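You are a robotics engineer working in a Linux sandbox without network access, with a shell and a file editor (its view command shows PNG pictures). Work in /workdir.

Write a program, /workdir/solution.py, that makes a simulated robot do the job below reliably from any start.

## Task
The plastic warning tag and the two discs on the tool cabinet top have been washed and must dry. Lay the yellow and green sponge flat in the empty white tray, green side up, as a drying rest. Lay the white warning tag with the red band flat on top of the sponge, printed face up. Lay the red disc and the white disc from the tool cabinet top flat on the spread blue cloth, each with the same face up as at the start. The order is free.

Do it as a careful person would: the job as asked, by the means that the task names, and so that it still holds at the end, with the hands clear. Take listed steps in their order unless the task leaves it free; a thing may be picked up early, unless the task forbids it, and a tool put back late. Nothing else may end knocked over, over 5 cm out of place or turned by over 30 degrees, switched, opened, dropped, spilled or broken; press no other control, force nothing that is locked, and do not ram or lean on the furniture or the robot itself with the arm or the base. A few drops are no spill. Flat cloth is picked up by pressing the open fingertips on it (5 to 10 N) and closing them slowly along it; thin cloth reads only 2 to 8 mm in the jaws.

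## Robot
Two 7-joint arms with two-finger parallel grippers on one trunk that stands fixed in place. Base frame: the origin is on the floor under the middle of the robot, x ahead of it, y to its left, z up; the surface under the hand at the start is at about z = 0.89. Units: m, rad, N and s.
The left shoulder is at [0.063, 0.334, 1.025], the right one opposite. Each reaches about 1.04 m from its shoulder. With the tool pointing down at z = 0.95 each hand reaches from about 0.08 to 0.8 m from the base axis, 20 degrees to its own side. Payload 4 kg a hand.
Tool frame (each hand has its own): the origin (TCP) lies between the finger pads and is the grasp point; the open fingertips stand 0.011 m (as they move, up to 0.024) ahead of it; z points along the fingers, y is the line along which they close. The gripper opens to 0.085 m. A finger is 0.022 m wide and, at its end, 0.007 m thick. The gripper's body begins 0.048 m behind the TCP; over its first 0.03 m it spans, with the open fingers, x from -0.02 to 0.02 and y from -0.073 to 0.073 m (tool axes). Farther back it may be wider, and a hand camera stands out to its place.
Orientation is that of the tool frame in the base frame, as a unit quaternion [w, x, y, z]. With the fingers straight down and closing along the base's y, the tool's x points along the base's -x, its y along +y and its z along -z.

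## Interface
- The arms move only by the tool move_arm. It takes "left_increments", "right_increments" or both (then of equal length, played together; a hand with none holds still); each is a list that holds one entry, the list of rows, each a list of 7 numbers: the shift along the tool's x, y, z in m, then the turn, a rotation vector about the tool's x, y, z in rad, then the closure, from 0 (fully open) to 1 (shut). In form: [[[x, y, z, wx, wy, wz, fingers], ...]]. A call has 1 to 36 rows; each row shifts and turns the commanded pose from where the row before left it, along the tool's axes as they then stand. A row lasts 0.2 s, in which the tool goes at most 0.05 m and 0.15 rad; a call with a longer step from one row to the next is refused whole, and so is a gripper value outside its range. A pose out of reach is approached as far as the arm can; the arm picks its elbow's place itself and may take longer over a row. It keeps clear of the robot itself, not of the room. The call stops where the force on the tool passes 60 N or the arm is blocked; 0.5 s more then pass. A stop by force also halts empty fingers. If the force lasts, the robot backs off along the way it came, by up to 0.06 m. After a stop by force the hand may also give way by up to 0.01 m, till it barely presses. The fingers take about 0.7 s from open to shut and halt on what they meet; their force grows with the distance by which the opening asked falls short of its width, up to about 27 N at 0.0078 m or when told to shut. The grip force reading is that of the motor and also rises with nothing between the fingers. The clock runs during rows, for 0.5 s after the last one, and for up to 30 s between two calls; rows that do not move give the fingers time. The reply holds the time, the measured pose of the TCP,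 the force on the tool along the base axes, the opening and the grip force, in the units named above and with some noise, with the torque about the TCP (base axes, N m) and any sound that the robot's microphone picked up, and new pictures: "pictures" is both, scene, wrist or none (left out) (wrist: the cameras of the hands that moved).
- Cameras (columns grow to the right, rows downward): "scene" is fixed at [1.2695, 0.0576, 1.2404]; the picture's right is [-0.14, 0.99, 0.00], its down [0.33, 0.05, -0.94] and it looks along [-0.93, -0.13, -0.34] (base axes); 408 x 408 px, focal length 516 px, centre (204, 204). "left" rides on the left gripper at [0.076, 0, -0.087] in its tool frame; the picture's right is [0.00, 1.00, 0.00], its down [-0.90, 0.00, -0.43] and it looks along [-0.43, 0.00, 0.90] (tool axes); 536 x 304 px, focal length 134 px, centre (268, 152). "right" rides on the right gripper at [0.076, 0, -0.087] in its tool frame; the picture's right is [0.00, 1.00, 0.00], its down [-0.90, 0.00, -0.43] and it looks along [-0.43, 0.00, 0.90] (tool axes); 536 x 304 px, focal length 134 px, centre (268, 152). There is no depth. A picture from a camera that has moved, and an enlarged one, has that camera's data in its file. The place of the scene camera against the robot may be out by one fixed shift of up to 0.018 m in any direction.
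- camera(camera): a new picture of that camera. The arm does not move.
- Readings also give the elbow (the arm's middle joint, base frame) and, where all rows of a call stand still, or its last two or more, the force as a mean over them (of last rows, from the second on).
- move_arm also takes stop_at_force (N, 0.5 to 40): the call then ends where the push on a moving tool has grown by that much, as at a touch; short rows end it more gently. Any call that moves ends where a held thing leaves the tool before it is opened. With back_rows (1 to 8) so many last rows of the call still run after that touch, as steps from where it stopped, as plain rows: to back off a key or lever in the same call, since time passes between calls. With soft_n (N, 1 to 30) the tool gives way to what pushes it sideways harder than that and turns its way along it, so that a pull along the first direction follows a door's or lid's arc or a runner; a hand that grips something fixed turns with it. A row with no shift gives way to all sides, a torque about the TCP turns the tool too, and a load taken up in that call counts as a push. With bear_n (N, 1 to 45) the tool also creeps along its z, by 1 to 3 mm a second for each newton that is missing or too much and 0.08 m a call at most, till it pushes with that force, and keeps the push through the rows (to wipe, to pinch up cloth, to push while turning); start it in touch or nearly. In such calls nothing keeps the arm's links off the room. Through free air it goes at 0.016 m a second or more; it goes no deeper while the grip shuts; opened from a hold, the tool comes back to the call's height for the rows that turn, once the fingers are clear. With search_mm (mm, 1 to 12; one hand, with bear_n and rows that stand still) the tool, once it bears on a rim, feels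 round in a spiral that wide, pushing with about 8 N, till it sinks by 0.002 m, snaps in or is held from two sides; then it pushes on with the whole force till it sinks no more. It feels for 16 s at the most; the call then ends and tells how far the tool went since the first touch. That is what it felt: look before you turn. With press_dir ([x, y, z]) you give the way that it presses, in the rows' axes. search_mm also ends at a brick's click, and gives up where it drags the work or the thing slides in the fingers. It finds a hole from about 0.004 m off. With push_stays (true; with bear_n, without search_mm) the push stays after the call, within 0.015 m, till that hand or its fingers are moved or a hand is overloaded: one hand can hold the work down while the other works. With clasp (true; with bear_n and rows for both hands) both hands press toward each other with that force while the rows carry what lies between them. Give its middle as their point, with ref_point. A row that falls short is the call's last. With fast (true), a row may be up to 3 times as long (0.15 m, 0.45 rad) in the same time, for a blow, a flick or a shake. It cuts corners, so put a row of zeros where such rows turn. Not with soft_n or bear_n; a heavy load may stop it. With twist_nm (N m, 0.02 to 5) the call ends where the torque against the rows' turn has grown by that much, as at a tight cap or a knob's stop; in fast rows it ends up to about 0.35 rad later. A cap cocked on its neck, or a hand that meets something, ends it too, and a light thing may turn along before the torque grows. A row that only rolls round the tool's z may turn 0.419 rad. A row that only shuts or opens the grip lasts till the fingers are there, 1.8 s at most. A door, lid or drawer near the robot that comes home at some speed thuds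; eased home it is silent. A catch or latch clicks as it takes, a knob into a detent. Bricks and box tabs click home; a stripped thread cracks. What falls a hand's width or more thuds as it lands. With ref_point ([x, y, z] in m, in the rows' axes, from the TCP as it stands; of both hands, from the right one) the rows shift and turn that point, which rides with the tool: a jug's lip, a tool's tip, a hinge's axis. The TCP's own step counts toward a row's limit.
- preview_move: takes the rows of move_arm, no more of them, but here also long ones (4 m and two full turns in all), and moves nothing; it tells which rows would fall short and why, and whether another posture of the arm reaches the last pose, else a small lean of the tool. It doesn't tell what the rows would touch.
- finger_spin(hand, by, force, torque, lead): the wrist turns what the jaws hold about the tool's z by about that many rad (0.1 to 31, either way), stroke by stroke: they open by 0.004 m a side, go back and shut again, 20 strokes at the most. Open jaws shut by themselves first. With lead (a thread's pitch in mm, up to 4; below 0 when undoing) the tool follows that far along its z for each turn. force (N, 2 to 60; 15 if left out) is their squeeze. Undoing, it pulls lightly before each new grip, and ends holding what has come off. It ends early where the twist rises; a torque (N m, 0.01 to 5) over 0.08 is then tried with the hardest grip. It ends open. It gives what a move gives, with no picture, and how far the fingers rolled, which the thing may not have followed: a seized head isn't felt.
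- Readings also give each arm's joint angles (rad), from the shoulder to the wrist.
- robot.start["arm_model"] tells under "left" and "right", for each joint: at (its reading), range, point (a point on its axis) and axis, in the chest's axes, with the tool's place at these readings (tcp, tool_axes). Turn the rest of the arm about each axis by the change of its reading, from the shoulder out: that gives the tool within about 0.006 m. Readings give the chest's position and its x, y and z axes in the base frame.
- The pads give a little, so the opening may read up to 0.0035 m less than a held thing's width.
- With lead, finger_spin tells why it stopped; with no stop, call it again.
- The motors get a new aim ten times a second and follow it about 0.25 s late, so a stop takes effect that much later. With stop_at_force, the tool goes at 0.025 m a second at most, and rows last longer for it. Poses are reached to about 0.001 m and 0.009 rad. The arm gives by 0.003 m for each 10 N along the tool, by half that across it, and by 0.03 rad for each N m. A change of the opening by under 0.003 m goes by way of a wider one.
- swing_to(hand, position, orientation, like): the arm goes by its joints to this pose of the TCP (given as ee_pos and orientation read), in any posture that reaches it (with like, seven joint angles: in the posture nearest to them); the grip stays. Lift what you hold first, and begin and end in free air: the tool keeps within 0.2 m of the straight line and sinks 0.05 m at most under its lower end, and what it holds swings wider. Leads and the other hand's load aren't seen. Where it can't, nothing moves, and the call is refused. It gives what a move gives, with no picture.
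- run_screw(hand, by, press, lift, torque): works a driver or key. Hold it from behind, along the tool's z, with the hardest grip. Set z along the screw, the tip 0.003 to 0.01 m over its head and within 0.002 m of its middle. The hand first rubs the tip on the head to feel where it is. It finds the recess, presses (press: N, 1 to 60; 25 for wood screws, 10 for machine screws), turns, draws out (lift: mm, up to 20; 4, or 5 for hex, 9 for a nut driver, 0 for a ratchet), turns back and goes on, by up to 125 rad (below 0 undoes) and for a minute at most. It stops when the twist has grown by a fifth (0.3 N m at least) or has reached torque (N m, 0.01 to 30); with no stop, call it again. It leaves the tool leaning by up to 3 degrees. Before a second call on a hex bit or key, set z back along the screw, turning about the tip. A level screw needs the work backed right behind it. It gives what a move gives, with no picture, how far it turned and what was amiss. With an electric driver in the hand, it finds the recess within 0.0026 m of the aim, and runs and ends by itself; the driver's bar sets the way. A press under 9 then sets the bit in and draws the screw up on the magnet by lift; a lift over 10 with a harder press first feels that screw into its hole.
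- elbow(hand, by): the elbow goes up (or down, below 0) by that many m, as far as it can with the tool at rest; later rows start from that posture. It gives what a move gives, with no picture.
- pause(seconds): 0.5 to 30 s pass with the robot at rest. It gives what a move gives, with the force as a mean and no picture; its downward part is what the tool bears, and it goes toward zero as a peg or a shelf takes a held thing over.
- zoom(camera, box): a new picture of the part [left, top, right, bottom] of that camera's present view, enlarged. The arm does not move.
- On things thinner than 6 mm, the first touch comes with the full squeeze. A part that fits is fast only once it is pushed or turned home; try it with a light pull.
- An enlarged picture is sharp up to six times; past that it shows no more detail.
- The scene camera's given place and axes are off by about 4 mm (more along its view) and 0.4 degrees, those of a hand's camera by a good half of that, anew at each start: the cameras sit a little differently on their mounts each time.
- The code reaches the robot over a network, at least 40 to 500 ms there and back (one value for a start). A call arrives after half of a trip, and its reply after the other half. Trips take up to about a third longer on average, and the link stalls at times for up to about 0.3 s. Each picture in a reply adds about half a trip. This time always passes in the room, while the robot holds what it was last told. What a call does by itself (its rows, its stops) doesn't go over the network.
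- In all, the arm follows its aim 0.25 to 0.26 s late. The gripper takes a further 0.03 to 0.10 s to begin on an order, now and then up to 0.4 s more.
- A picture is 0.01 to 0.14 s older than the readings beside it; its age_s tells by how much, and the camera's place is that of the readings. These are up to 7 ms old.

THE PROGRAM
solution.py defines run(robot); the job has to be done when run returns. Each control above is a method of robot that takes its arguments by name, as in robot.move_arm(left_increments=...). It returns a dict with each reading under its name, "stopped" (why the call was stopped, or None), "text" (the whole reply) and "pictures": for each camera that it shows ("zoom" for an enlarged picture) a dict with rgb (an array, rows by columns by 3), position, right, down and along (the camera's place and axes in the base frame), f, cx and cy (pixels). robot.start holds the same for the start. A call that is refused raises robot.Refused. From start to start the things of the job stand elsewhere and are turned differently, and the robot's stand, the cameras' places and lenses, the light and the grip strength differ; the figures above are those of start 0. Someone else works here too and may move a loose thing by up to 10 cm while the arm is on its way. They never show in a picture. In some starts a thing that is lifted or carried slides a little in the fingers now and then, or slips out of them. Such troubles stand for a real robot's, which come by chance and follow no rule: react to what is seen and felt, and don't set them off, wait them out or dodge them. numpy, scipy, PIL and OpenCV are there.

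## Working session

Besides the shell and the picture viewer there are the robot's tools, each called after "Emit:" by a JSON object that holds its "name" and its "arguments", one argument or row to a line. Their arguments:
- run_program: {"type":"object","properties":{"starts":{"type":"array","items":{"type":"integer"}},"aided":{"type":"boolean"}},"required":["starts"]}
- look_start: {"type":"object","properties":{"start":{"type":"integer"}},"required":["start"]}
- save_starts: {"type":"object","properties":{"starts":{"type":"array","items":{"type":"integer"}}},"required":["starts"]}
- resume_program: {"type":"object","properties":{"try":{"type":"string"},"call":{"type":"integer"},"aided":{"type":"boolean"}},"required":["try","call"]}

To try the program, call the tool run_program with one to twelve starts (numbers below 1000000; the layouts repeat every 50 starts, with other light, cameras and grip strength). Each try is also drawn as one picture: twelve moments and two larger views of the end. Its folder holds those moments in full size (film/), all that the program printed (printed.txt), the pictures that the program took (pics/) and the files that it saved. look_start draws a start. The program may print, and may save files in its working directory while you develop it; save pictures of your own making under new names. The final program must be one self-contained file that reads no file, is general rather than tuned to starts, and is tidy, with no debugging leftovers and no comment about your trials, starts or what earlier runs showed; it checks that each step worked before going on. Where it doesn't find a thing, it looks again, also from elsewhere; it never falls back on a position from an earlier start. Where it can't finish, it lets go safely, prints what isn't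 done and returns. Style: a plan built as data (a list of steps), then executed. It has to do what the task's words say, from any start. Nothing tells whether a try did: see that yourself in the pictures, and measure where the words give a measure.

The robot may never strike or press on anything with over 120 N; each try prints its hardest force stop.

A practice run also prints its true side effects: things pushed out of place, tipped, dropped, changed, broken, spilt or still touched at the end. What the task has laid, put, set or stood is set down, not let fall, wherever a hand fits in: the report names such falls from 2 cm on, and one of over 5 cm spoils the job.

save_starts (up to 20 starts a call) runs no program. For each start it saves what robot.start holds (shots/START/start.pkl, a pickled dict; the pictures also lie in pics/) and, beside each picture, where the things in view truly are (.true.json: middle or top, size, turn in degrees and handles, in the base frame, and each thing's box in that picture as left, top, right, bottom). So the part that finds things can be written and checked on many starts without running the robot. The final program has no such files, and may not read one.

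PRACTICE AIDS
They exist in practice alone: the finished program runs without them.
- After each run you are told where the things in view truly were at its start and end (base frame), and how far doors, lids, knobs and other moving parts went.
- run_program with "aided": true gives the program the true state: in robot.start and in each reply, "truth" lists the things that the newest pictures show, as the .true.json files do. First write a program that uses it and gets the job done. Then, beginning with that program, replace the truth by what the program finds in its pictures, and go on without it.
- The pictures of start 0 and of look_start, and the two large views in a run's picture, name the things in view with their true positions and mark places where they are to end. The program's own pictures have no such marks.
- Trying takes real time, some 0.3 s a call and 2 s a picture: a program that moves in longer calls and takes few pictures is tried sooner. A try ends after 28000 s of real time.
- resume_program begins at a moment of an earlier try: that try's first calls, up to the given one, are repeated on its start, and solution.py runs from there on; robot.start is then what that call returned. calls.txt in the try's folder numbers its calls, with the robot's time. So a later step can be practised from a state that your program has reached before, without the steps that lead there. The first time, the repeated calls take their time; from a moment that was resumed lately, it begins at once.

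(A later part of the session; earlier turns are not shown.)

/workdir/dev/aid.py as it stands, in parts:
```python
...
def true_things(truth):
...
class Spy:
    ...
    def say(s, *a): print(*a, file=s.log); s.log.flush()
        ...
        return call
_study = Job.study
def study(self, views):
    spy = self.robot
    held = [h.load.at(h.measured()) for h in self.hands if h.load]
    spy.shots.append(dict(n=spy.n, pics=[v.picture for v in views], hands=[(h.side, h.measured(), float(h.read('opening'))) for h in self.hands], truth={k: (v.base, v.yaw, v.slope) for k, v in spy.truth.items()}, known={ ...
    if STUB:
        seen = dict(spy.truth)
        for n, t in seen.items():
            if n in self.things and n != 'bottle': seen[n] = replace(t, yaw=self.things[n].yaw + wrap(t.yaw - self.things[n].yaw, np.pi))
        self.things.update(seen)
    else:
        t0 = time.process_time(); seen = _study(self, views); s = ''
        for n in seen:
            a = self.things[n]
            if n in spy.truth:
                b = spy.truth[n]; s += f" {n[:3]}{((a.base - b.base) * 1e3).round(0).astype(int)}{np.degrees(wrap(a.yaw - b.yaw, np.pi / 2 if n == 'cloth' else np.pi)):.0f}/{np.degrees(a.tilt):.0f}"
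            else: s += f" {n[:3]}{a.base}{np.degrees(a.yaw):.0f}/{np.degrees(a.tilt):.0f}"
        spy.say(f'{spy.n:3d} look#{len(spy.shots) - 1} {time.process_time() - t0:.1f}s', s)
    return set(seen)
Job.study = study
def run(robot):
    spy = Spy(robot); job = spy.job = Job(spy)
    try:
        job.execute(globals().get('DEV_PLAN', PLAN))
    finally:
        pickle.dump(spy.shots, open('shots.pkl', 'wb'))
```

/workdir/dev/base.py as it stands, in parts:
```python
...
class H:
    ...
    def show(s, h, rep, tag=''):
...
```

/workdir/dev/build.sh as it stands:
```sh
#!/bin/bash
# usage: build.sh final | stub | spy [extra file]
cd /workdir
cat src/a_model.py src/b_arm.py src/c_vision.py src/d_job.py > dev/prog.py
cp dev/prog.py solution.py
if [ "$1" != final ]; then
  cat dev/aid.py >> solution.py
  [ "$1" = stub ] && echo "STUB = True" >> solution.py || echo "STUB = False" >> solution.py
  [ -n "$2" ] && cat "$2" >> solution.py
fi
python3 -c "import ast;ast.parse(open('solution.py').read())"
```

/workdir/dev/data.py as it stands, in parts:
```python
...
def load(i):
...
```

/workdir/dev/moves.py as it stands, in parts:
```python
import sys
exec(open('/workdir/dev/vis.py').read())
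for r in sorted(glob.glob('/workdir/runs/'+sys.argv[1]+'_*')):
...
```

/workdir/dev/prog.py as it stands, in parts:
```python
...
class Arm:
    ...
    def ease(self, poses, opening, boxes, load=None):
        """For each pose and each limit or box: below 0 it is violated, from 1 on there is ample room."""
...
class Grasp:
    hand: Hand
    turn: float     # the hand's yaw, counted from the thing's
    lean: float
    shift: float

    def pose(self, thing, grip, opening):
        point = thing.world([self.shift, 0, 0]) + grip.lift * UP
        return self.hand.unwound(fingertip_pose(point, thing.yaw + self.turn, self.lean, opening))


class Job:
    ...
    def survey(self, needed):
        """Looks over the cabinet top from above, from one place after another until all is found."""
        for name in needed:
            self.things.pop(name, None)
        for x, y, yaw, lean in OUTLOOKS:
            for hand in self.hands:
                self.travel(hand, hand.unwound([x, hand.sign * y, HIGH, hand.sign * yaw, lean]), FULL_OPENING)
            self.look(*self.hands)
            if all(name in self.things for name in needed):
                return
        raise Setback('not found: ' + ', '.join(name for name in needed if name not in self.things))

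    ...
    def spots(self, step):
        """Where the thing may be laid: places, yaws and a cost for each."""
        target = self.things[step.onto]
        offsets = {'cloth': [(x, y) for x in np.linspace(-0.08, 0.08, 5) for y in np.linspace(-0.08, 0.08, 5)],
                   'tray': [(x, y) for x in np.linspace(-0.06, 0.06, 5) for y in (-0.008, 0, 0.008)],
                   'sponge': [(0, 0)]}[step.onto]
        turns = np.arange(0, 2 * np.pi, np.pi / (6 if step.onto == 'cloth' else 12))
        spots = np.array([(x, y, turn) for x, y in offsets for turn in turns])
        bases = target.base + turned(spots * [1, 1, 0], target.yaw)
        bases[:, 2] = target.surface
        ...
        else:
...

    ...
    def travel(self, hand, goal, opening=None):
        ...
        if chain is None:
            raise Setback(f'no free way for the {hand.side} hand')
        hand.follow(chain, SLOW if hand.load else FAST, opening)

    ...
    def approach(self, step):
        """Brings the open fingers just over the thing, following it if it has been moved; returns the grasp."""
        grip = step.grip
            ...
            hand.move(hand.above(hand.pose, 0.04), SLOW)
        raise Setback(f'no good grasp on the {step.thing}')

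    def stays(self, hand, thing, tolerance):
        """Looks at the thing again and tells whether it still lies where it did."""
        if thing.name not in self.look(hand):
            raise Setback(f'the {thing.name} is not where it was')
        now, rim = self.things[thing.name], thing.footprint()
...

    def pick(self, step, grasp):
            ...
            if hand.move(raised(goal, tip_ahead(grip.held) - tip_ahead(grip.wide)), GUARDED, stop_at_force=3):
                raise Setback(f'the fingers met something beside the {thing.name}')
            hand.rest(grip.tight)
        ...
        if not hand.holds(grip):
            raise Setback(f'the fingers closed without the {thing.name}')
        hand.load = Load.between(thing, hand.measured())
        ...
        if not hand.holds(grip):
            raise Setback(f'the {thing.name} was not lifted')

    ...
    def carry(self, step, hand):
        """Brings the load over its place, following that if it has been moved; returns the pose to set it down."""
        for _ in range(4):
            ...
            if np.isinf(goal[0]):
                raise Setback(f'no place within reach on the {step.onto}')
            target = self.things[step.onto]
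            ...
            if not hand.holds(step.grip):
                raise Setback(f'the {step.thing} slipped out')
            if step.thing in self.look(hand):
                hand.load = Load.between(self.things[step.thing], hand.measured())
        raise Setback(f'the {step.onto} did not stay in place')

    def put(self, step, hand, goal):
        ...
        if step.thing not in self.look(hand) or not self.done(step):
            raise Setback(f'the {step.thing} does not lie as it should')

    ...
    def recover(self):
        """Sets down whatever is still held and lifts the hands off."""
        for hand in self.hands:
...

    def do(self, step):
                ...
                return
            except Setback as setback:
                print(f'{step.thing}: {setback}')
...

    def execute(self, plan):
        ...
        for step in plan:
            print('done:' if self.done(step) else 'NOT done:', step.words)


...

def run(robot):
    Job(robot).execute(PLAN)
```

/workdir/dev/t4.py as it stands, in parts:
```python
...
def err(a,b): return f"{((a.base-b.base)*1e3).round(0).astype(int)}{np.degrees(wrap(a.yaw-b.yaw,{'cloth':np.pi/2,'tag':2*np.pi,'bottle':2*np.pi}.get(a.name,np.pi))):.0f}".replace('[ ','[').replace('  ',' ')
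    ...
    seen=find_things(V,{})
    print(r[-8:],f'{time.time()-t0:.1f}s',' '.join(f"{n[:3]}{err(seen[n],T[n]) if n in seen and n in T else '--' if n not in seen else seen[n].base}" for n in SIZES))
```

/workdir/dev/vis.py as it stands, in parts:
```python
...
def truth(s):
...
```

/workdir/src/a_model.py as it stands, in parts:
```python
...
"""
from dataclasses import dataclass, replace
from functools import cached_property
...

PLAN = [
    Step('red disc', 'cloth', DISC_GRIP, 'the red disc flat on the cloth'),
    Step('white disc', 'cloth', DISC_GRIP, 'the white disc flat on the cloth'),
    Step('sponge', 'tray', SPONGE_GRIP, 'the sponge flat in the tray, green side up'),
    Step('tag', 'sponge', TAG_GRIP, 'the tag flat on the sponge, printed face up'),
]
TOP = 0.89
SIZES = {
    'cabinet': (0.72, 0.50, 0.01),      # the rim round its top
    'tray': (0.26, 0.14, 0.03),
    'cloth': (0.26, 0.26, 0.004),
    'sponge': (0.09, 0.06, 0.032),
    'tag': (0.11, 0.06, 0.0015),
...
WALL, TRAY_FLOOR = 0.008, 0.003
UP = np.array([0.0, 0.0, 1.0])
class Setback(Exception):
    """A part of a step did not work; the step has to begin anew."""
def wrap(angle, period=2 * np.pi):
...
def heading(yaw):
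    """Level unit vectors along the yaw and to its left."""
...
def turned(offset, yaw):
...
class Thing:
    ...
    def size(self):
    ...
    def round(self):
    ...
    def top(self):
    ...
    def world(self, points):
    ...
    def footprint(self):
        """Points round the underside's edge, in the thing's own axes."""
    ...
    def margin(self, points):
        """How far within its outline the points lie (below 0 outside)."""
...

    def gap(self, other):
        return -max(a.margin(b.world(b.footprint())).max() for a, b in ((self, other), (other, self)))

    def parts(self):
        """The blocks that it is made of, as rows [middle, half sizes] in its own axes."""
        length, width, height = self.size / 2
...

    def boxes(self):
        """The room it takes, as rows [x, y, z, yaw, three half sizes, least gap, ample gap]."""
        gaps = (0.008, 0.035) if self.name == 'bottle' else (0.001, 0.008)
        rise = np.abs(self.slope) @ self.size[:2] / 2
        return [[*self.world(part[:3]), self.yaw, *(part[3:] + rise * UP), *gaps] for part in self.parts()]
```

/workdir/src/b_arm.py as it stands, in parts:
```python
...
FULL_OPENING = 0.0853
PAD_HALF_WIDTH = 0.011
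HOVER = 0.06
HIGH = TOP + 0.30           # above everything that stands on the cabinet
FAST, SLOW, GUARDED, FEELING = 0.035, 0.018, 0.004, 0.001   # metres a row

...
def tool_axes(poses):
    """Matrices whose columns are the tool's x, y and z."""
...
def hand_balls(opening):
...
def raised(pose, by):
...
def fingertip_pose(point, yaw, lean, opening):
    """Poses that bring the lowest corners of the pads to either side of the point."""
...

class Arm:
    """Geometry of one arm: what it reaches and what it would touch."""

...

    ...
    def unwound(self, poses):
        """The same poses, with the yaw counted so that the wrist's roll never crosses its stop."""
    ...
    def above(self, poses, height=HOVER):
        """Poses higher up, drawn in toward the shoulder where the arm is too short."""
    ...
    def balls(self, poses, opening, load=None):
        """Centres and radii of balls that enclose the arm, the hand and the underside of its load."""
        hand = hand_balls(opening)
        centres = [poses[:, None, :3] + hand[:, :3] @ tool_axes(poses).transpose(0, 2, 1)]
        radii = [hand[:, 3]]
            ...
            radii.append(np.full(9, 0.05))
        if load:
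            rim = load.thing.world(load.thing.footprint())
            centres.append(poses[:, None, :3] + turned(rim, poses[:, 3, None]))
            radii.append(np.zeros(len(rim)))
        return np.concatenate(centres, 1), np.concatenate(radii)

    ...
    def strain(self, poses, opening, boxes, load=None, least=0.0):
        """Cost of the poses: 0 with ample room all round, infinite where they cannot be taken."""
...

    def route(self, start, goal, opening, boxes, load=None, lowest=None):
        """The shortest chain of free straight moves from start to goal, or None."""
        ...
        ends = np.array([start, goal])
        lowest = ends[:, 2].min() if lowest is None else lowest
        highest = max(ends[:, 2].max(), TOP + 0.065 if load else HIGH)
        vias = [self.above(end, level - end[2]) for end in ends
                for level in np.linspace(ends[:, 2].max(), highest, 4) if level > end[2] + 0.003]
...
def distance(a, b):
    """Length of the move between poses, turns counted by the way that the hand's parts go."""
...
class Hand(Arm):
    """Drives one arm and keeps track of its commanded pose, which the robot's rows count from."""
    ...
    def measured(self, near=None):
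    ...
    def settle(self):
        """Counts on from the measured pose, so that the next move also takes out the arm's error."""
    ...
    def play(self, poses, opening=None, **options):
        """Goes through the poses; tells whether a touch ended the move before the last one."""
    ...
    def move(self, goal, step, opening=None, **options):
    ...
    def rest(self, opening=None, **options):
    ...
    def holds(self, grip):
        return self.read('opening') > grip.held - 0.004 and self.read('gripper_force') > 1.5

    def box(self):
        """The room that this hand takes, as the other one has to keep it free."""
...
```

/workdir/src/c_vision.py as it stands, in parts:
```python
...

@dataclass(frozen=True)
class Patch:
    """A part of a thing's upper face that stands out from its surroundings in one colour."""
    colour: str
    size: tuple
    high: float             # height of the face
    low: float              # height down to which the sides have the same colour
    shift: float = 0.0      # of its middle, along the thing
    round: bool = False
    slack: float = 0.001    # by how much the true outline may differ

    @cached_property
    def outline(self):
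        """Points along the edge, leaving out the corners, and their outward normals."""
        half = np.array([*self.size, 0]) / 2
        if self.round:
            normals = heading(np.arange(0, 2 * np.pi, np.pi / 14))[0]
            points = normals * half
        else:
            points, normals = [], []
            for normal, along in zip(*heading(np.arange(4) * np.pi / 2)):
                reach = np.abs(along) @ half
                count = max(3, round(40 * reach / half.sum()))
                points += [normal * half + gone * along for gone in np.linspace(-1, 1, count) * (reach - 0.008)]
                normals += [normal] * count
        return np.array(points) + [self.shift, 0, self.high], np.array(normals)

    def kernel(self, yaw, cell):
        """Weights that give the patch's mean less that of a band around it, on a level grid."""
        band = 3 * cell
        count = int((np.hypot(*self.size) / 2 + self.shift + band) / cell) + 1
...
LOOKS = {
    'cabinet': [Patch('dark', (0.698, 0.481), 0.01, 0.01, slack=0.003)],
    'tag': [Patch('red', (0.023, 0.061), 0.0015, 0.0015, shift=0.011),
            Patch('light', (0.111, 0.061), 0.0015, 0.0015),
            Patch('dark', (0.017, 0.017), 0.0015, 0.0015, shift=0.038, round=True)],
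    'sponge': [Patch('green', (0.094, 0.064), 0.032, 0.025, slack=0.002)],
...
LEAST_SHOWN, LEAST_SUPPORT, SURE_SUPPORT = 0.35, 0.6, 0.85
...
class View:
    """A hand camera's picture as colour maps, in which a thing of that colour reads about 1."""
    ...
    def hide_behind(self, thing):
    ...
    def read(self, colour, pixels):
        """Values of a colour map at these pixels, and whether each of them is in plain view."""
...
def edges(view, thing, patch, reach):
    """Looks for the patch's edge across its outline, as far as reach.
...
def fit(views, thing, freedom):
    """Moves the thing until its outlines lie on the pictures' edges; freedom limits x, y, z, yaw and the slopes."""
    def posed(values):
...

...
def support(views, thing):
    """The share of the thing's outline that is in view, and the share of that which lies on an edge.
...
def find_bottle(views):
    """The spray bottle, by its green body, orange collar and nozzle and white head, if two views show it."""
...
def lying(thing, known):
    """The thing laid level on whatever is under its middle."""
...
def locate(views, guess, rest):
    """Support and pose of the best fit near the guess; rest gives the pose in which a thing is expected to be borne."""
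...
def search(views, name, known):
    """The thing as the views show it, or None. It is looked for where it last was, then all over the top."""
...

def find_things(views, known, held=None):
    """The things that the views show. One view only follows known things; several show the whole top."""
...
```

```bash
cd /workdir && python3 - <<'E'
p='src/a_model.py'; s=open(p).read()
a=s.index("@dataclass(frozen=True)\nclass Grip"); b=s.index("PLAN = [")
s=s[:a]+'''@dataclass(frozen=True)
class Grip:
    wide: float     # opening on the way down
    tight: float    # opening asked for while holding
    held: float     # opening with the thing between the fingers
    least: float    # a smaller reading means that the fingers are empty
    lift: float     # height of the fingertips over the thing's underside
    leans: tuple    # leans in degrees, the best first
    shifts: tuple   # places to grip along the thing


@dataclass(frozen=True)
class Step:
    thing: str
    onto: str
    grip: Grip
    words: str


DISC_GRIP = Grip(wide=0.060, tight=0.030, held=0.040, least=0.036, lift=0.0,
                 leans=(0, 7, 14, 20), shifts=(0.0,))
SPONGE_GRIP = Grip(wide=0.082, tight=0.048, held=0.050, least=0.042, lift=0.008,
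                   leans=(0, 9, 18, 25), shifts=(0.0, 0.012, -0.012, 0.024, -0.024))
# Upright pads ride over the thin tag; leaning, their corners catch its edges.
TAG_GRIP = Grip(wide=0.078, tight=0.054, held=0.060, least=0.056, lift=0.0,
                leans=(17, 20), shifts=(0.0, 0.012, -0.012, 0.024, -0.024))

'''+s[b:]
s=s.replace('''    def gap(self, other):
''','''    def gap(self, other):
        """Level clearance between two things (below 0 where one is over the other)."""
        if other.name == 'cabinet':
            return other.margin(self.world(self.footprint())).min() - WALL
''')
s=s.replace('''        gaps = (0.008, 0.035) if self.name == 'bottle' else (0.001, 0.008)
''','''        gaps = {'bottle': (0.008, 0.035), 'cloth': (-0.008, 0.004)}.get(self.name, (0.001, 0.008))
''')
s=s.replace('''    def parts(self):''','''    def moved_from(self, earlier):
        return np.linalg.norm(self.world(self.footprint()) - earlier.world(self.footprint()), axis=1).max()

    def parts(self):''')
open(p,'w').write(s)

p='src/b_arm.py'; s=open(p).read()
a=s.index("@dataclass(frozen=True)\nclass Load"); b=s.index("class Arm:")
s=s[:a]+'''@dataclass(frozen=True)
class Load:
    """A thing as it sits in the fingers: its base and axes in the tool's frame."""
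    name: str
    base: np.ndarray
    axes: np.ndarray

    @classmethod
    def between(cls, thing, pose):
        axes = tool_axes(pose)
        return cls(thing.name, (thing.base - pose[:3]) @ axes, axes.T @ thing.axes)

    def at(self, pose):
        axes = tool_axes(pose)
        yaw, pitch, roll = Rotation.from_matrix(axes @ self.axes).as_euler('ZYX')
        return Thing(self.name, pose[:3] + axes @ self.base, yaw, (-pitch, roll))

    def poses(self, bases, yaws):
        """Poses of the hand that bring the thing, level, to these places and yaws."""
        lean = np.arctan2(-self.axes[0, 2], -self.axes[2, 2])
        level = self.at(np.array([0, 0, 0, 0, lean]))
        yaws = yaws - level.yaw
        return np.column_stack([bases - turned(level.base, yaws), yaws, np.full(len(yaws), lean)])

    def balls(self):
        rim = self.base + Thing(self.name, self.base).footprint() @ self.axes.T
        return np.column_stack([rim, np.zeros(len(rim))])


'''+s[b:]
s=s.replace('''        hand = hand_balls(opening)
''','''        hand = np.vstack([hand_balls(opening), load.balls()]) if load else hand_balls(opening)
''')
s=s.replace('''        if load:
            rim = load.thing.world(load.thing.footprint())
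            centres.append(poses[:, None, :3] + turned(rim, poses[:, 3, None]))
            radii.append(np.zeros(len(rim)))
''','')
s=s.replace('''    def route(self, start, goal, opening, boxes, load=None, lowest=None):''','''    def route(self, start, goal, opening, boxes, load, highest):''')
s=s.replace('''        lowest = ends[:, 2].min() if lowest is None else lowest
        highest = max(ends[:, 2].max(), TOP + 0.065 if load else HIGH)
''','''        lowest, highest = ends[:, 2].min(), max(ends[:, 2].max(), highest)
''')
s=s.replace("grip.held - 0.004 and","grip.least and")
s=s.replace('''HOVER = 0.06
''','''HOVER = 0.06
CARRYING = 0.015            # height of a carried thing over what is under it
''')
open(p,'w').write(s)

p='src/c_vision.py'; s=open(p).read()
a=s.index("def find_things")
s=s[:a]+'''def sponge_under(tag, known):
    """A tag that lies level at the sponge's height has the sponge hidden under it."""
    if tag and tag.tilt < 0.1 and abs(tag.base[2] - TOP - TRAY_FLOOR - SIZES['sponge'][2]) < 0.008:
        sponge = known.get('sponge')
        return sponge if sponge and sponge.margin(tag.base) > 0 else lying(Thing('sponge', tag.base, tag.yaw), known)
    return None


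def find_things(views, known, held=None):
    """The things that the views show. One view only follows known things; several show the whole top."""
    def in_hand(thing):
        return replace(held, base=np.r_[thing.base[:2], held.base[2]], yaw=thing.yaw)

    def hide(thing):
        if thing and thing.name in ('bottle', 'tag', 'sponge'):
            for view in views:
                view.hide_behind(thing)

    whole = len(views) > 1
    seen = {'bottle': find_bottle(views) if whole else None}
    hide(seen['bottle'] or known.get('bottle'))
    if held:
        share, thing = locate(views, held, in_hand)
        seen[held.name] = thing if share > LEAST_SUPPORT else None
        hide(seen[held.name] or held)
    for name in LOOKS:
        if name not in seen:
            in_view = name in known and name != 'cabinet' and support(views, known[name])[0] > LEAST_SHOWN
            now = known | {other: thing for other, thing in seen.items() if thing}
            seen[name] = search(views, name, now) if whole or in_view else None
            hide(seen[name])
    if not held and not seen['sponge']:
        seen['sponge'] = sponge_under(seen['tag'], known)
    return {name: thing for name, thing in seen.items() if thing}
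'''
open(p,'w').write(s)
E
cat > src/d_job.py <<'E'


# ---------------------------------------------------------------- doing the steps

# Poses of the left hand from which the top is surveyed; the right hand takes their mirror images.
OUTLOOKS = [(0.50, 0.15, np.pi / 2), (0.55, 0.22, -np.pi / 2), (0.62, 0.16, np.pi), (0.42, 0.26, 2.3)]
ATTEMPTS = 6
GATE = 0.14         # from this far off, a thing is brought lengthwise over the tray's wall
SLIDE_COST = 3.0


@dataclass(frozen=True)
class Grasp:
    hand: Hand
    turn: float     # the hand's yaw, counted from the thing's
    lean: float
    shift: float

    def pose(self, thing, grip, opening):
        point = thing.world([self.shift, 0, 0]) + grip.lift * UP
        return self.hand.unwound(fingertip_pose(point, thing.yaw + self.turn, self.lean, opening))


class Job:
    def __init__(self, robot):
        self.robot = robot
        self.hands = [Hand(robot, side) for side in ('left', 'right')]
        self.things = {}
        self.missing = set()
        self.misses = []
        self.attempts = Counter()

    def other(self, hand):
        return self.hands[hand is self.hands[0]]

    # -- looking

    def shot(self, hand):
        picture = self.robot.camera(camera=hand.side)['pictures'][hand.side]
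        return picture, hand.measured(), float(hand.read('opening'))

    def study(self, shots):
        """Updates the things from these pictures; returns the names of those seen."""
        held = next((hand.load.at(hand.measured()) for hand in self.hands if hand.load), None)
        seen = find_things([View(*shot) for shot in shots], self.things, held)
        self.things.update(seen)
        return set(seen)

    def look(self, hand):
        return self.study([self.shot(hand)])

    def survey(self):
        """Looks over the cabinet top from above, from one place after another until all is found."""
        shots = []
        for x, y, yaw in OUTLOOKS:
            for hand in self.hands:
                self.travel(hand, hand.unwound([x, hand.sign * y, HIGH, hand.sign * yaw, 0]), FULL_OPENING)
            shots += [self.shot(hand) for hand in self.hands]
            self.missing = set(LOOKS) - self.study(shots)
            if not self.missing and 'bottle' in self.things:
                return

    def stays(self, hand, thing, tolerance):
        """Looks at the thing again and tells whether it still lies where it did."""
        if thing.name not in self.look(hand):
            raise Setback(f'the {thing.name} is not where it was')
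        return self.things[thing.name].moved_from(thing) < tolerance

    def done(self, step):
        if not {step.thing, step.onto} <= set(self.things) - self.missing:
            return False
        thing, target = self.things[step.thing], self.things[step.onto]
        if thing.tilt > 0.1 or abs(thing.base[2] - target.surface) > 0.008:
            return False
        if step.onto == 'sponge':
            return target.margin(thing.base) > 0.016
        if step.onto == 'tray':
            return target.margin(thing.world(thing.footprint())).min() > 0.004
        others = [other for other in self.things.values() if other.round and other is not thing]
        return target.margin(thing.base) > 0.035 and all(np.linalg.norm(other.base - thing.base) > 0.038 for other in others)

    # -- choosing

    def boxes(self, *ignored):
        return [box for name, thing in self.things.items() if name not in ignored for box in thing.boxes()]

    def tall_boxes(self, ignored):
        """The boxes drawn upward, so that a carried thing goes round the others and cannot fall on them."""
        boxes = np.array(self.boxes(ignored, *['cloth'] * ignored.endswith('disc')))
        boxes[:, 6] += 0.03
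        return boxes.tolist()

    def spots(self, step):
        """Where the thing may be laid: places, yaws and a cost for each."""
        target = self.things[step.onto]
        offsets = {'cloth': [(x, y) for x in np.linspace(-0.07, 0.07, 5) for y in np.linspace(-0.07, 0.07, 5)],
                   'tray': [(x, 0) for x in np.linspace(-0.05, 0.05, 5)],
                   'sponge': [(0, 0)]}[step.onto]
        spots = np.array([(x, y, turn) for x, y in offsets for turn in np.arange(0, 2 * np.pi, np.pi / 6)])
        bases = target.base + turned(spots * [1, 1, 0], target.yaw)
        bases[:, 2] = target.surface
        costs = 4 * np.hypot(spots[:, 0], spots[:, 1])
        if step.onto == 'cloth':
            for name, other in self.things.items():
                if name not in (step.thing, 'cloth', 'cabinet'):
                    costs[other.margin(bases) > -0.04] = np.inf
                if name == 'tray':
                    costs += 10 * np.maximum(other.margin(bases) + GATE + 0.04, 0)
        else:
            # The sponge goes crosswise into the tray, which leaves room for the fingers at its sides.
            costs += 4 * np.abs(np.cos(spots[:, 2]) if step.onto == 'tray' else np.sin(spots[:, 2]))
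        free = np.isfinite(costs)
        return bases[free], target.yaw + spots[free, 2], costs[free]

    def best_spot(self, step, hand, load, start):
        """The best way to set the load down, coming from the start pose: its cost, the pose before it and the last one."""
        bases, yaws, costs = self.spots(step)
        if not len(costs):
            return np.inf, None, None
        goals = hand.unwound(load.poses(bases, yaws))
        target, thing = self.things[step.onto], load.at(start)
        stops = hand.above(goals, target.top - target.surface + 0.010)
        boxes = self.boxes(step.thing, 'sponge' if step.onto == 'sponge' else None)
        least = -0.25 if hand.load else 0.0
        costs = (costs + 0.5 * distance(goals, start) + hand.strain(goals, step.grip.wide, boxes, load, least)
                 + 0.5 * hand.strain(hand.above(goals), step.grip.wide, boxes, None, least))
        if step.onto != 'cloth' and self.things['tray'].margin(thing.base) < -0.03:
            ahead = heading(yaws)[0]
            gates = bases + GATE * ahead * np.sign(np.sum((thing.base - bases) * ahead, axis=1, keepdims=True))
            gates[:, 2] = TOP + CARRYING
            gates = hand.unwound(load.poses(gates, yaws))
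            crowding = np.minimum(hand.strain(gates, step.grip.held, self.tall_boxes(step.thing), load), 0.5)
            usable = np.isfinite(hand.strain(gates, step.grip.held, self.boxes(step.thing), load))
            costs += np.where(usable, crowding, 1.0)
            stops = np.where((usable & (distance(gates, start) > 0.03))[:, None], gates, stops)
        best = costs.argmin()
        return costs[best], stops[best], goals[best]

    def best_grasp(self, step, thing):
        """The grasp with most room to spare at both ends of the move, after its cost."""
        grip, boxes = step.grip, self.boxes(step.thing)
        turns = np.arange(0, 2 * np.pi, np.pi / 12 if thing.round else np.pi)
        best, least = None, np.inf
        for hand in self.hands:
            for lean in sorted({sign * lean for lean in grip.leans for sign in (-1, 1)}, key=abs):
                grasps = [Grasp(hand, turn, np.radians(lean), shift) for turn in turns for shift in grip.shifts]
                poses = np.array([grasp.pose(thing, grip, grip.wide) for grasp in grasps])
                costs = (hand.strain(poses, grip.wide, boxes) + 0.5 * hand.strain(hand.above(poses), grip.wide, boxes)
                         + 0.3 * distance(poses, hand.pose) + 25 * np.abs([grasp.shift for grasp in grasps])
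                         + 0.25 * grip.leans.index(abs(lean)))
                for missed_by, pose, missed in self.misses:
                    if missed.name == thing.name and np.linalg.norm(missed.base - thing.base) < 0.02:
                        costs += SLIDE_COST / 2 + (missed_by is hand) * (0.5 + (distance(poses, pose) < 0.04))
                for index in np.argsort(costs)[:2]:
                    if costs[index] < least:
                        pose = grasps[index].pose(thing, grip, grip.held)
                        cost, _, goal = self.best_spot(step, hand, Load.between(thing, pose), pose)
                        if cost < np.inf and (cost := cost + costs[index] + 4 * max(abs(goal[4]) - 0.44, 0)) < least:
                            best, least = grasps[index], cost
        return least, best

    def best_slide(self, step, thing):
        """The free shift of the thing that leads to the best grasp, after that grasp's cost."""
        others = [other for other in self.things.values() if other.name != thing.name]
        needs = [min(0.006, thing.gap(other)) - 0.001 for other in others]
        best, least = None, np.inf
        for length in (0.03, 0.06, 0.10):
            for way in heading(np.arange(0, 2 * np.pi, np.pi / 6))[0]:
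                track = [replace(thing, base=thing.base + gone * way) for gone in np.linspace(0, length + 0.01, 9)]
                if all(moved.gap(other) > need for moved in track for other, need in zip(others, needs)):
                    cost = self.best_grasp(step, lying(replace(thing, base=thing.base + length * way), self.things))[0]
                    if cost < least:
                        best, least = (length + 0.01) * way, cost
            if least < SLIDE_COST:
                break
        return least, best

    # -- moving

    def travel(self, hand, goal, opening=None):
        """Goes to the pose by a free way; with a load, by a low one that passes over nothing if there is one."""
        if distance(hand.pose, goal) < 0.004:
            return
        boxes = self.boxes(hand.load and hand.load.name) + [self.other(hand).box()]
        choices = [(boxes, TOP + 0.075 if hand.load else HIGH)]
        if hand.load:
            choices.insert(0, (boxes, TOP))
            if hand.load.at(goal).base[2] < TOP + 2 * CARRYING:
                choices.insert(0, (boxes + self.tall_boxes(hand.load.name), TOP))
        for boxes, highest in choices:
            chain = hand.route(hand.pose, goal, max(hand.opening, opening or 0), boxes, hand.load, highest)
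            if chain is not None:
                return hand.follow(chain, SLOW if hand.load else FAST, opening)
        raise Setback(f'no free way for the {hand.side} hand')

    def park(self, hand, watched):
        """Takes the hand out of the other one's way, with the watched thing in its camera's view."""
        place = np.array([0.33, hand.sign * 0.38, HIGH])
        yaw = np.arctan2(*(watched.base - place)[1::-1]) - hand.sign * 1.4
        self.travel(hand, hand.unwound([*place, yaw, 0]))

    def feel_down(self, hand, expected, force):
        """Goes down till the hand is borne; returns how far above the expected pose, or None if it never is."""
        for _ in range(3):
            if not hand.move(np.r_[hand.pose[:2], expected[2] - 0.007, hand.pose[3:]], FEELING, stop_at_force=force):
                return None
            early = hand.measured()[2] - expected[2]
            if early < 0.004:
                break
        return early

    def approach(self, step):
        """Brings the open fingers just over the thing, following it if it has been moved; returns the grasp."""
        grip = step.grip
        for _ in range(6):
            thing = self.things[step.thing]
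            cost, grasp = self.best_grasp(step, thing)
            if cost > SLIDE_COST + 1:
                cost_after, shift = self.best_slide(step, thing)
                if cost_after + SLIDE_COST < cost and self.slide(step, shift):
                    continue
            if grasp is None:
                break
            hand = grasp.hand
            self.park(self.other(hand), self.things[step.onto])
            self.travel(hand, hand.above(grasp.pose(thing, grip, grip.wide)), grip.wide)
            if not self.stays(hand, thing, 0.015):
                continue
            thing = self.things[step.thing]
            low = hand.above(grasp.pose(thing, grip, grip.wide), thing.size[2] - grip.lift + 0.010)
            if hand.move(low, GUARDED, stop_at_force=5):
                self.misses.append((hand, low, thing))
            elif self.stays(hand, thing, 0.008):
                return grasp
            hand.move(hand.above(hand.pose, 0.04), SLOW)
        raise Setback(f'no good grasp on the {step.thing}')

    def slide(self, step, shift):
        """Presses two fingertips on the thing's top and drags it along; tells whether a hand could try that."""
        thing = self.things[step.thing]
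        opening = 0.008 if thing.round else 0.026
        yaws, leans = (grid.ravel() for grid in np.meshgrid(np.arange(0, 2 * np.pi, np.pi / 12),
                                                            np.radians([0, 12, -12, 20, -20, 28, -28])))
        point = thing.world([0, 0, thing.size[2]]) + 0.1 * thing.size[1] * shift / np.linalg.norm(shift)
        shift, boxes, options = np.r_[shift, 0, 0], self.boxes(thing.name), []
        for hand in self.hands:
            poses = hand.unwound(fingertip_pose(point, yaws, leans, opening))
            costs = np.abs(leans) + 0.3 * distance(poses, hand.pose) + sum(
                hand.strain(stage, opening, boxes) for stage in (poses, poses + shift, hand.above(poses)))
            options.append((costs.min(), hand, poses[costs.argmin()]))
        cost, hand, pose = min(options, key=lambda option: option[0])
        if np.isinf(cost):
            return False
        self.park(self.other(hand), self.things[step.onto])
        self.travel(hand, hand.above(pose), opening)
        if self.stays(hand, thing, 0.008):
            hand.move(raised(pose, 0.008), GUARDED, stop_at_force=4)
            if self.feel_down(hand, pose, 2) is not None:
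                hand.move(raised(hand.pose, -0.002), FEELING)
                hand.move(hand.pose + shift, GUARDED, stop_at_force=12)
            hand.move(hand.above(hand.pose), SLOW)
            self.stays(hand, thing, np.inf)
        return True

    def pick(self, step, grasp):
        hand, grip, thing = grasp.hand, step.grip, self.things[step.thing]
        opened, closed = (grasp.pose(thing, grip, opening) for opening in (grip.wide, grip.held))
        self.misses.append((hand, opened, thing))
        hand.settle()
        goal = closed if grip.lift else opened
        hand.move(np.r_[goal[:2], hand.pose[2], goal[3:]], GUARDED)
        if grip.lift:
            hand.move(goal, GUARDED, stop_at_force=3)
        elif self.feel_down(hand, goal, 2) is not None:
            hand.move(raised(hand.pose, -0.0015), FEELING)
        if hand.measured()[2] > goal[2] + 0.007:
            raise Setback(f'the fingers met something beside the {thing.name}')
        # The fingertips swing forward as they close, so the hand draws back by as much.
        hand.play(np.linspace(hand.pose, hand.pose + closed - goal, 4)[1:], grip.tight)
        hand.rest()
        if not hand.holds(grip):
            raise Setback(f'the fingers closed without the {thing.name}')
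        hand.load = Load.between(thing, hand.measured())
        hand.move(hand.above(hand.pose, CARRYING), GUARDED)
        if not hand.holds(grip):
            raise Setback(f'the {thing.name} was not lifted')
        self.misses.pop()

    def carry(self, step, hand):
        """Brings the load over its place, following that if it has been moved; returns the pose to set it down."""
        for turn in range(7):
            cost, stop, goal = self.best_spot(step, hand, hand.load, hand.pose)
            if np.isinf(cost):
                raise Setback(f'no place within reach on the {step.onto}')
            if turn and distance(stop, hand.pose) < 0.008 and distance(stop, goal) < 0.06:
                return goal
            self.travel(hand, stop)
            if turn == 0 and step.onto == 'sponge':
                self.look(self.other(hand))
            if step.thing in self.look(hand):
                hand.load = Load.between(self.things[step.thing], hand.measured())
            hand.rest()
            if not hand.holds(step.grip):
                raise Setback(f'the {step.thing} slipped out')
        raise Setback(f'the {step.onto} did not stay in place')

    def put(self, step, hand, goal):
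        hand.move(np.r_[goal[:2], hand.pose[2], goal[3:]], GUARDED)
        hand.move(raised(goal, 0.008), GUARDED, stop_at_force=4)
        early = self.feel_down(hand, goal, 1.5)
        if early is None or early > 0.012:
            raise Setback(f'the {step.onto} was not felt where it should be')
        self.things[step.thing] = lying(hand.load.at(hand.measured()), self.things)
        self.let_go(hand, hand.pose[2] + HOVER)
        if step.thing not in self.look(hand) or not self.done(step):
            raise Setback(f'the {step.thing} does not lie as it should')

    def let_go(self, hand, height):
        hand.load = None
        hand.rest(min(hand.opening + 0.024, FULL_OPENING))
        hand.move(hand.above(hand.pose, height - hand.pose[2]), SLOW)

    def recover(self):
        """Sets down whatever is still held and lifts the hands off."""
        height = TOP + 0.10 if self.things else HIGH
        for hand in self.hands:
            hand.settle()
            if hand.load and hand.read('gripper_force') > 1.5:
                hand.move(raised(hand.pose, -0.08), FEELING, stop_at_force=2)
            if hand.load or hand.pose[2] < height - 0.01:
                self.let_go(hand, max(height, hand.pose[2]))

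    # -- the plan

    def next_step(self, plan):
        """The first open step whose target is ready; one that keeps failing lets the others go first."""
        unfinished = [step for step in plan if not self.done(step)]
        ready = [step for step in unfinished
                 if self.attempts[step] < ATTEMPTS and all(step.onto != other.thing for other in unfinished)]
        return min(ready, key=lambda step: self.attempts[step] // 3, default=None)

    def do(self, step):
        self.attempts[step] += 1
        if lost := self.missing & {step.thing, step.onto}:
            self.attempts[step] += 1
            raise Setback('not found: ' + ', '.join(sorted(lost)))
        grasp = self.approach(step)
        self.pick(step, grasp)
        self.put(step, grasp.hand, self.carry(step, grasp.hand))

    def execute(self, plan):
        """Works through the plan, again after each setback, until a survey shows nothing left to do."""
        for _ in range(ATTEMPTS * len(plan) + 3):
            try:
                self.recover()
                self.survey()
                if not self.next_step(plan):
                    break
                while step := self.next_step(plan):
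                    self.do(step)
            except (Setback, self.robot.Refused) as setback:
                print('setback:', setback)
        for step in plan:
            print('done:' if self.done(step) else 'NOT done:', step.words)


def run(robot):
    Job(robot).execute(PLAN)
E
sed -i 's/^from dataclasses import/from collections import Counter\nfrom dataclasses import/' src/a_model.py
python3 - <<'E'
p='/workdir/dev/aid.py'; s=open(p).read()
a=s.index("_study = Job.study"); b=s.index("def run(robot)")
s=s[:a]+'''_study = Job.study
def study(self, shots):
    spy = self.robot
    held = [h.load.at(h.measured()) for h in self.hands if h.load]
    spy.shots.append(dict(n=spy.n, shots=[({k: (cv2.imencode('.png', v)[1] if k == 'rgb' else v) for k, v in p.items()}, q, o) for p, q, o in shots], hands=[(h.side, h.measured(), float(h.read('opening'))) for h in self.hands], truth={k: (v.base, v.yaw, v.slope) for k, v in spy.truth.items()}, known={k: (v.base, v.yaw, v.slope) for k, v in self.things.items()}, held=[(v.name, v.base, v.yaw, v.slope) for v in held]))
    t0 = time.process_time(); seen = _study(self, shots); s = ''
    for n in sorted(seen):
        a = self.things[n]
        if n in spy.truth:
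            b = spy.truth[n]; e = np.degrees(wrap(a.yaw - b.yaw, {'cloth': np.pi / 2, 'tag': 2 * np.pi, 'bottle': 2 * np.pi}.get(n, np.pi))) * (not a.round)
            s += f" {n[:3]}{((a.base - b.base) * 1e3).round(0).astype(int)}{e:.0f}" + (f"/{np.degrees(a.slope).round()}t{np.degrees(b.tilt):.0f}" if max(a.tilt, b.tilt) > .02 else '')
        else: s += f" {n[:3]}{a.base}{np.degrees(a.yaw):.0f}" + (f"/{np.degrees(a.slope).round()}" if a.tilt > .02 else '')
    spy.say(f'{spy.n:3d} look#{len(spy.shots) - 1} x{len(shots)} {time.process_time() - t0:.1f}s', s)
    return seen
Job.study = study
_print = print
def print(*a, **k):
    _print(*a, **k)
    if 'file' not in k and SPY: SPY[0].say('>>>', *a)
SPY = []
'''+s[b:]
s=s.replace("spy = Spy(robot); job","spy = Spy(robot); SPY.append(spy); job")
open(p,'w').write(s)
E
cat > dev/offplan.py <<'E'
import sys,time; sys.path.insert(0,'/workdir/dev')
from data import load
exec(open('/workdir/dev/prog.py').read()); exec(open('/workdir/dev/aid.py').read())
class R: pass
LOG=[]
def follow(self,chain,step,opening=None,**o):
    LOG.append((self,self.pose,chain)); self.pose=chain[-1]
    if opening: self.opening=opening
Hand.follow=follow
for i in map(int,sys.argv[1:]) if len(sys.argv)>1 else range(40):
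    d,T=load(i); r=R(); r.start=d; job=Job(r); job.things=true_things(T.values())
    if i==32: job.things['tray']=Thing('tray',np.array([.79,.03,TOP]),np.pi/2); job.things['bottle']=Thing('bottle',np.array([.82,-.24,TOP]),np.radians(-70)); 
    b=job.things['bottle'].base; job.things['cabinet']=Thing('cabinet',b+([.16,-.27,0] if b[0]<.6 else [-.16,.27,0]),np.pi/2)
    for h in job.hands: h.pose[2]=HIGH
    s=f'{i:2d}'; t0=time.time()
    for x,y,yaw in OUTLOOKS[:2 if i%5 else 4]:
        for h in job.hands: job.travel(h,h.unwound([x,h.sign*y,HIGH,h.sign*yaw,0]))
    for st in PLAN:
        th=job.things[st.thing]; c0,g=job.best_grasp(st,th); s+=f' | {st.thing[:3]}'
        if c0>SLIDE_COST+1:
            c1,sh=job.best_slide(st,th); s+=f' ({c0:.1f}>{c1:.1f})'
            if c1+SLIDE_COST<c0: th=job.things[st.thing]=replace(th,base=th.base+sh); c0,g=job.best_grasp(st,th); s+='SLIDE'
        if g is None: s+=' NONE'; continue
        h=g.hand; job.park(job.other(h),job.things[st.onto])
        try:
            job.travel(h,h.above(g.pose(th,st.grip,st.grip.wide)),st.grip.wide)
            p=g.pose(th,st.grip,st.grip.held); h.load=Load.between(th,p); h.pose=h.above(p,CARRYING); h.opening=st.grip.tight; LOG.clear()
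            for turn in range(5):
                c,stop,goal=job.best_spot(st,h,h.load,h.pose)
                if turn and distance(stop,h.pose)<.008 and distance(stop,goal)<.06: break
                job.travel(h,stop)
            s+=f" {h.side[0]} {np.degrees(g.lean):3.0f} {g.shift*1e3:3.0f} c{c0:.1f} r{''.join(str(len(l[2])) for l in LOG)} z{(max(h.load.at(x).base[2] for x in LOG[0][2])-TOP)*1e3:2.0f} L{sum(np.linalg.norm(np.diff(np.vstack([l[1],l[2]])[:,:3],axis=0),axis=1).sum() for l in LOG)*100:2.0f}"
            job.things[st.thing]=h.load.at(goal); h.load=None; h.pose=h.above(goal)
            if st.onto=='tray': s+=f" a{np.degrees(wrap(job.things['sponge'].yaw-job.things['tray'].yaw,np.pi)):.0f}"
            if not job.done(st): s+=' NOTDONE'
        except Setback as e: s+=' '+str(e); h.load=None
    print(s,f'{time.time()-t0:.1f}s',flush=True)
E
dev/build.sh spy; (python3 dev/offplan.py $(seq 0 19) > /tmp/a.txt 2>&1 & python3 dev/offplan.py $(seq 20 39) > /tmp/b.txt 2>&1; wait); cat /tmp/a.txt /tmp/b.txt
```

```text
Traceback (most recent call last):
  File "/workdir/dev/offplan.py", line 17, in <module>
    for h in job.hands: job.travel(h,h.unwound([x,h.sign*y,HIGH,h.sign*yaw,0]))
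                        ~~~~~~~~~~^^^^^^^^^^^^^^^^^^^^^^^^^^^^^^^^^^^^^^^^^^^^^
  File "<string>", line 962, in travel
Setback: no free way for the left hand
Traceback (most recent call last):
  File "/workdir/dev/offplan.py", line 17, in <module>
    for h in job.hands: job.travel(h,h.unwound([x,h.sign*y,HIGH,h.sign*yaw,0]))
                        ~~~~~~~~~~^^^^^^^^^^^^^^^^^^^^^^^^^^^^^^^^^^^^^^^^^^^^^
  File "<string>", line 962, in travel
Setback: no free way for the left hand
```

```bash
cd /workdir && cat > /tmp/q.py <<'E'
import sys,time; sys.path.insert(0,'/workdir/dev')
from data import load
exec(open('/workdir/dev/prog.py').read()); exec(open('/workdir/dev/aid.py').read())
class R: pass
d,T=load(0); r=R(); r.start=d; job=Job(r); h=job.hands[0]
for x,y,yaw in OUTLOOKS+[(.6,.2,np.pi),(.58,.18,np.pi),(.45,.22,2.3),(.44,.16,2.3)]:
    print(x,y,yaw,h.ease(h.unwound([[x,y,HIGH,yaw,0]]),.085,[]))
for x,y in[(.33,.38)]:
  for yaw in np.arange(0,6.3,.5): print(x,y,yaw,h.ease(h.unwound([[x,y,HIGH,yaw,0]]),.085,[]))
E
python3 /tmp/q.py
```

```text
0.5 0.15 1.5707963267948966 [[2.596 7.862 1.191 7.854 5.39  6.05 ]]
0.55 0.22 -1.5707963267948966 [[1.657 8.237 0.642 8.129 3.306 7.809]]
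0.62 0.16 3.141592653589793 [[-1.483  9.493 -2.611  9.755  8.3    9.008]]
0.42 0.26 2.3 [[6.225 6.41  2.335 7.283 7.177 5.349]]
0.6 0.2 3.141592653589793 [[-0.328  9.031 -1.731  9.316  8.494  8.811]]
0.58 0.18 3.141592653589793 [[ 0.204  8.818 -0.715  8.808  8.345  8.182]]
0.45 0.22 2.3 [[4.999 6.9   2.084 7.408 7.449 5.522]]
0.44 0.16 2.3 [[4.618 7.053 1.98  7.46  7.932 4.705]]
0.33 0.38 0.0 [[ 8.844  5.363  2.421  7.24  -0.607  5.582]]
0.33 0.38 0.5 [[ 8.844  5.363  2.421  7.24  -0.06   5.582]]
0.33 0.38 1.0 [[8.844 5.363 2.421 7.24  1.607 5.582]]
0.33 0.38 1.5 [[8.844 5.363 2.421 7.24  3.274 5.582]]
0.33 0.38 2.0 [[8.844 5.363 2.421 7.24  4.94  5.582]]
0.33 0.38 2.5 [[8.844 5.363 2.421 7.24  6.607 5.582]]
0.33 0.38 3.0 [[8.844 5.363 2.421 7.24  8.274 5.582]]
0.33 0.38 3.5 [[8.844 5.363 2.421 7.24  8.67  5.582]]
0.33 0.38 4.0 [[8.844 5.363 2.421 7.24  7.004 5.582]]
0.33 0.38 4.5 [[8.844 5.363 2.421 7.24  5.337 5.582]]
0.33 0.38 5.0 [[8.844 5.363 2.421 7.24  3.67  5.582]]
0.33 0.38 5.5 [[8.844 5.363 2.421 7.24  2.004 5.582]]
0.33 0.38 6.0 [[8.844 5.363 2.421 7.24  0.337 5.582]]
```

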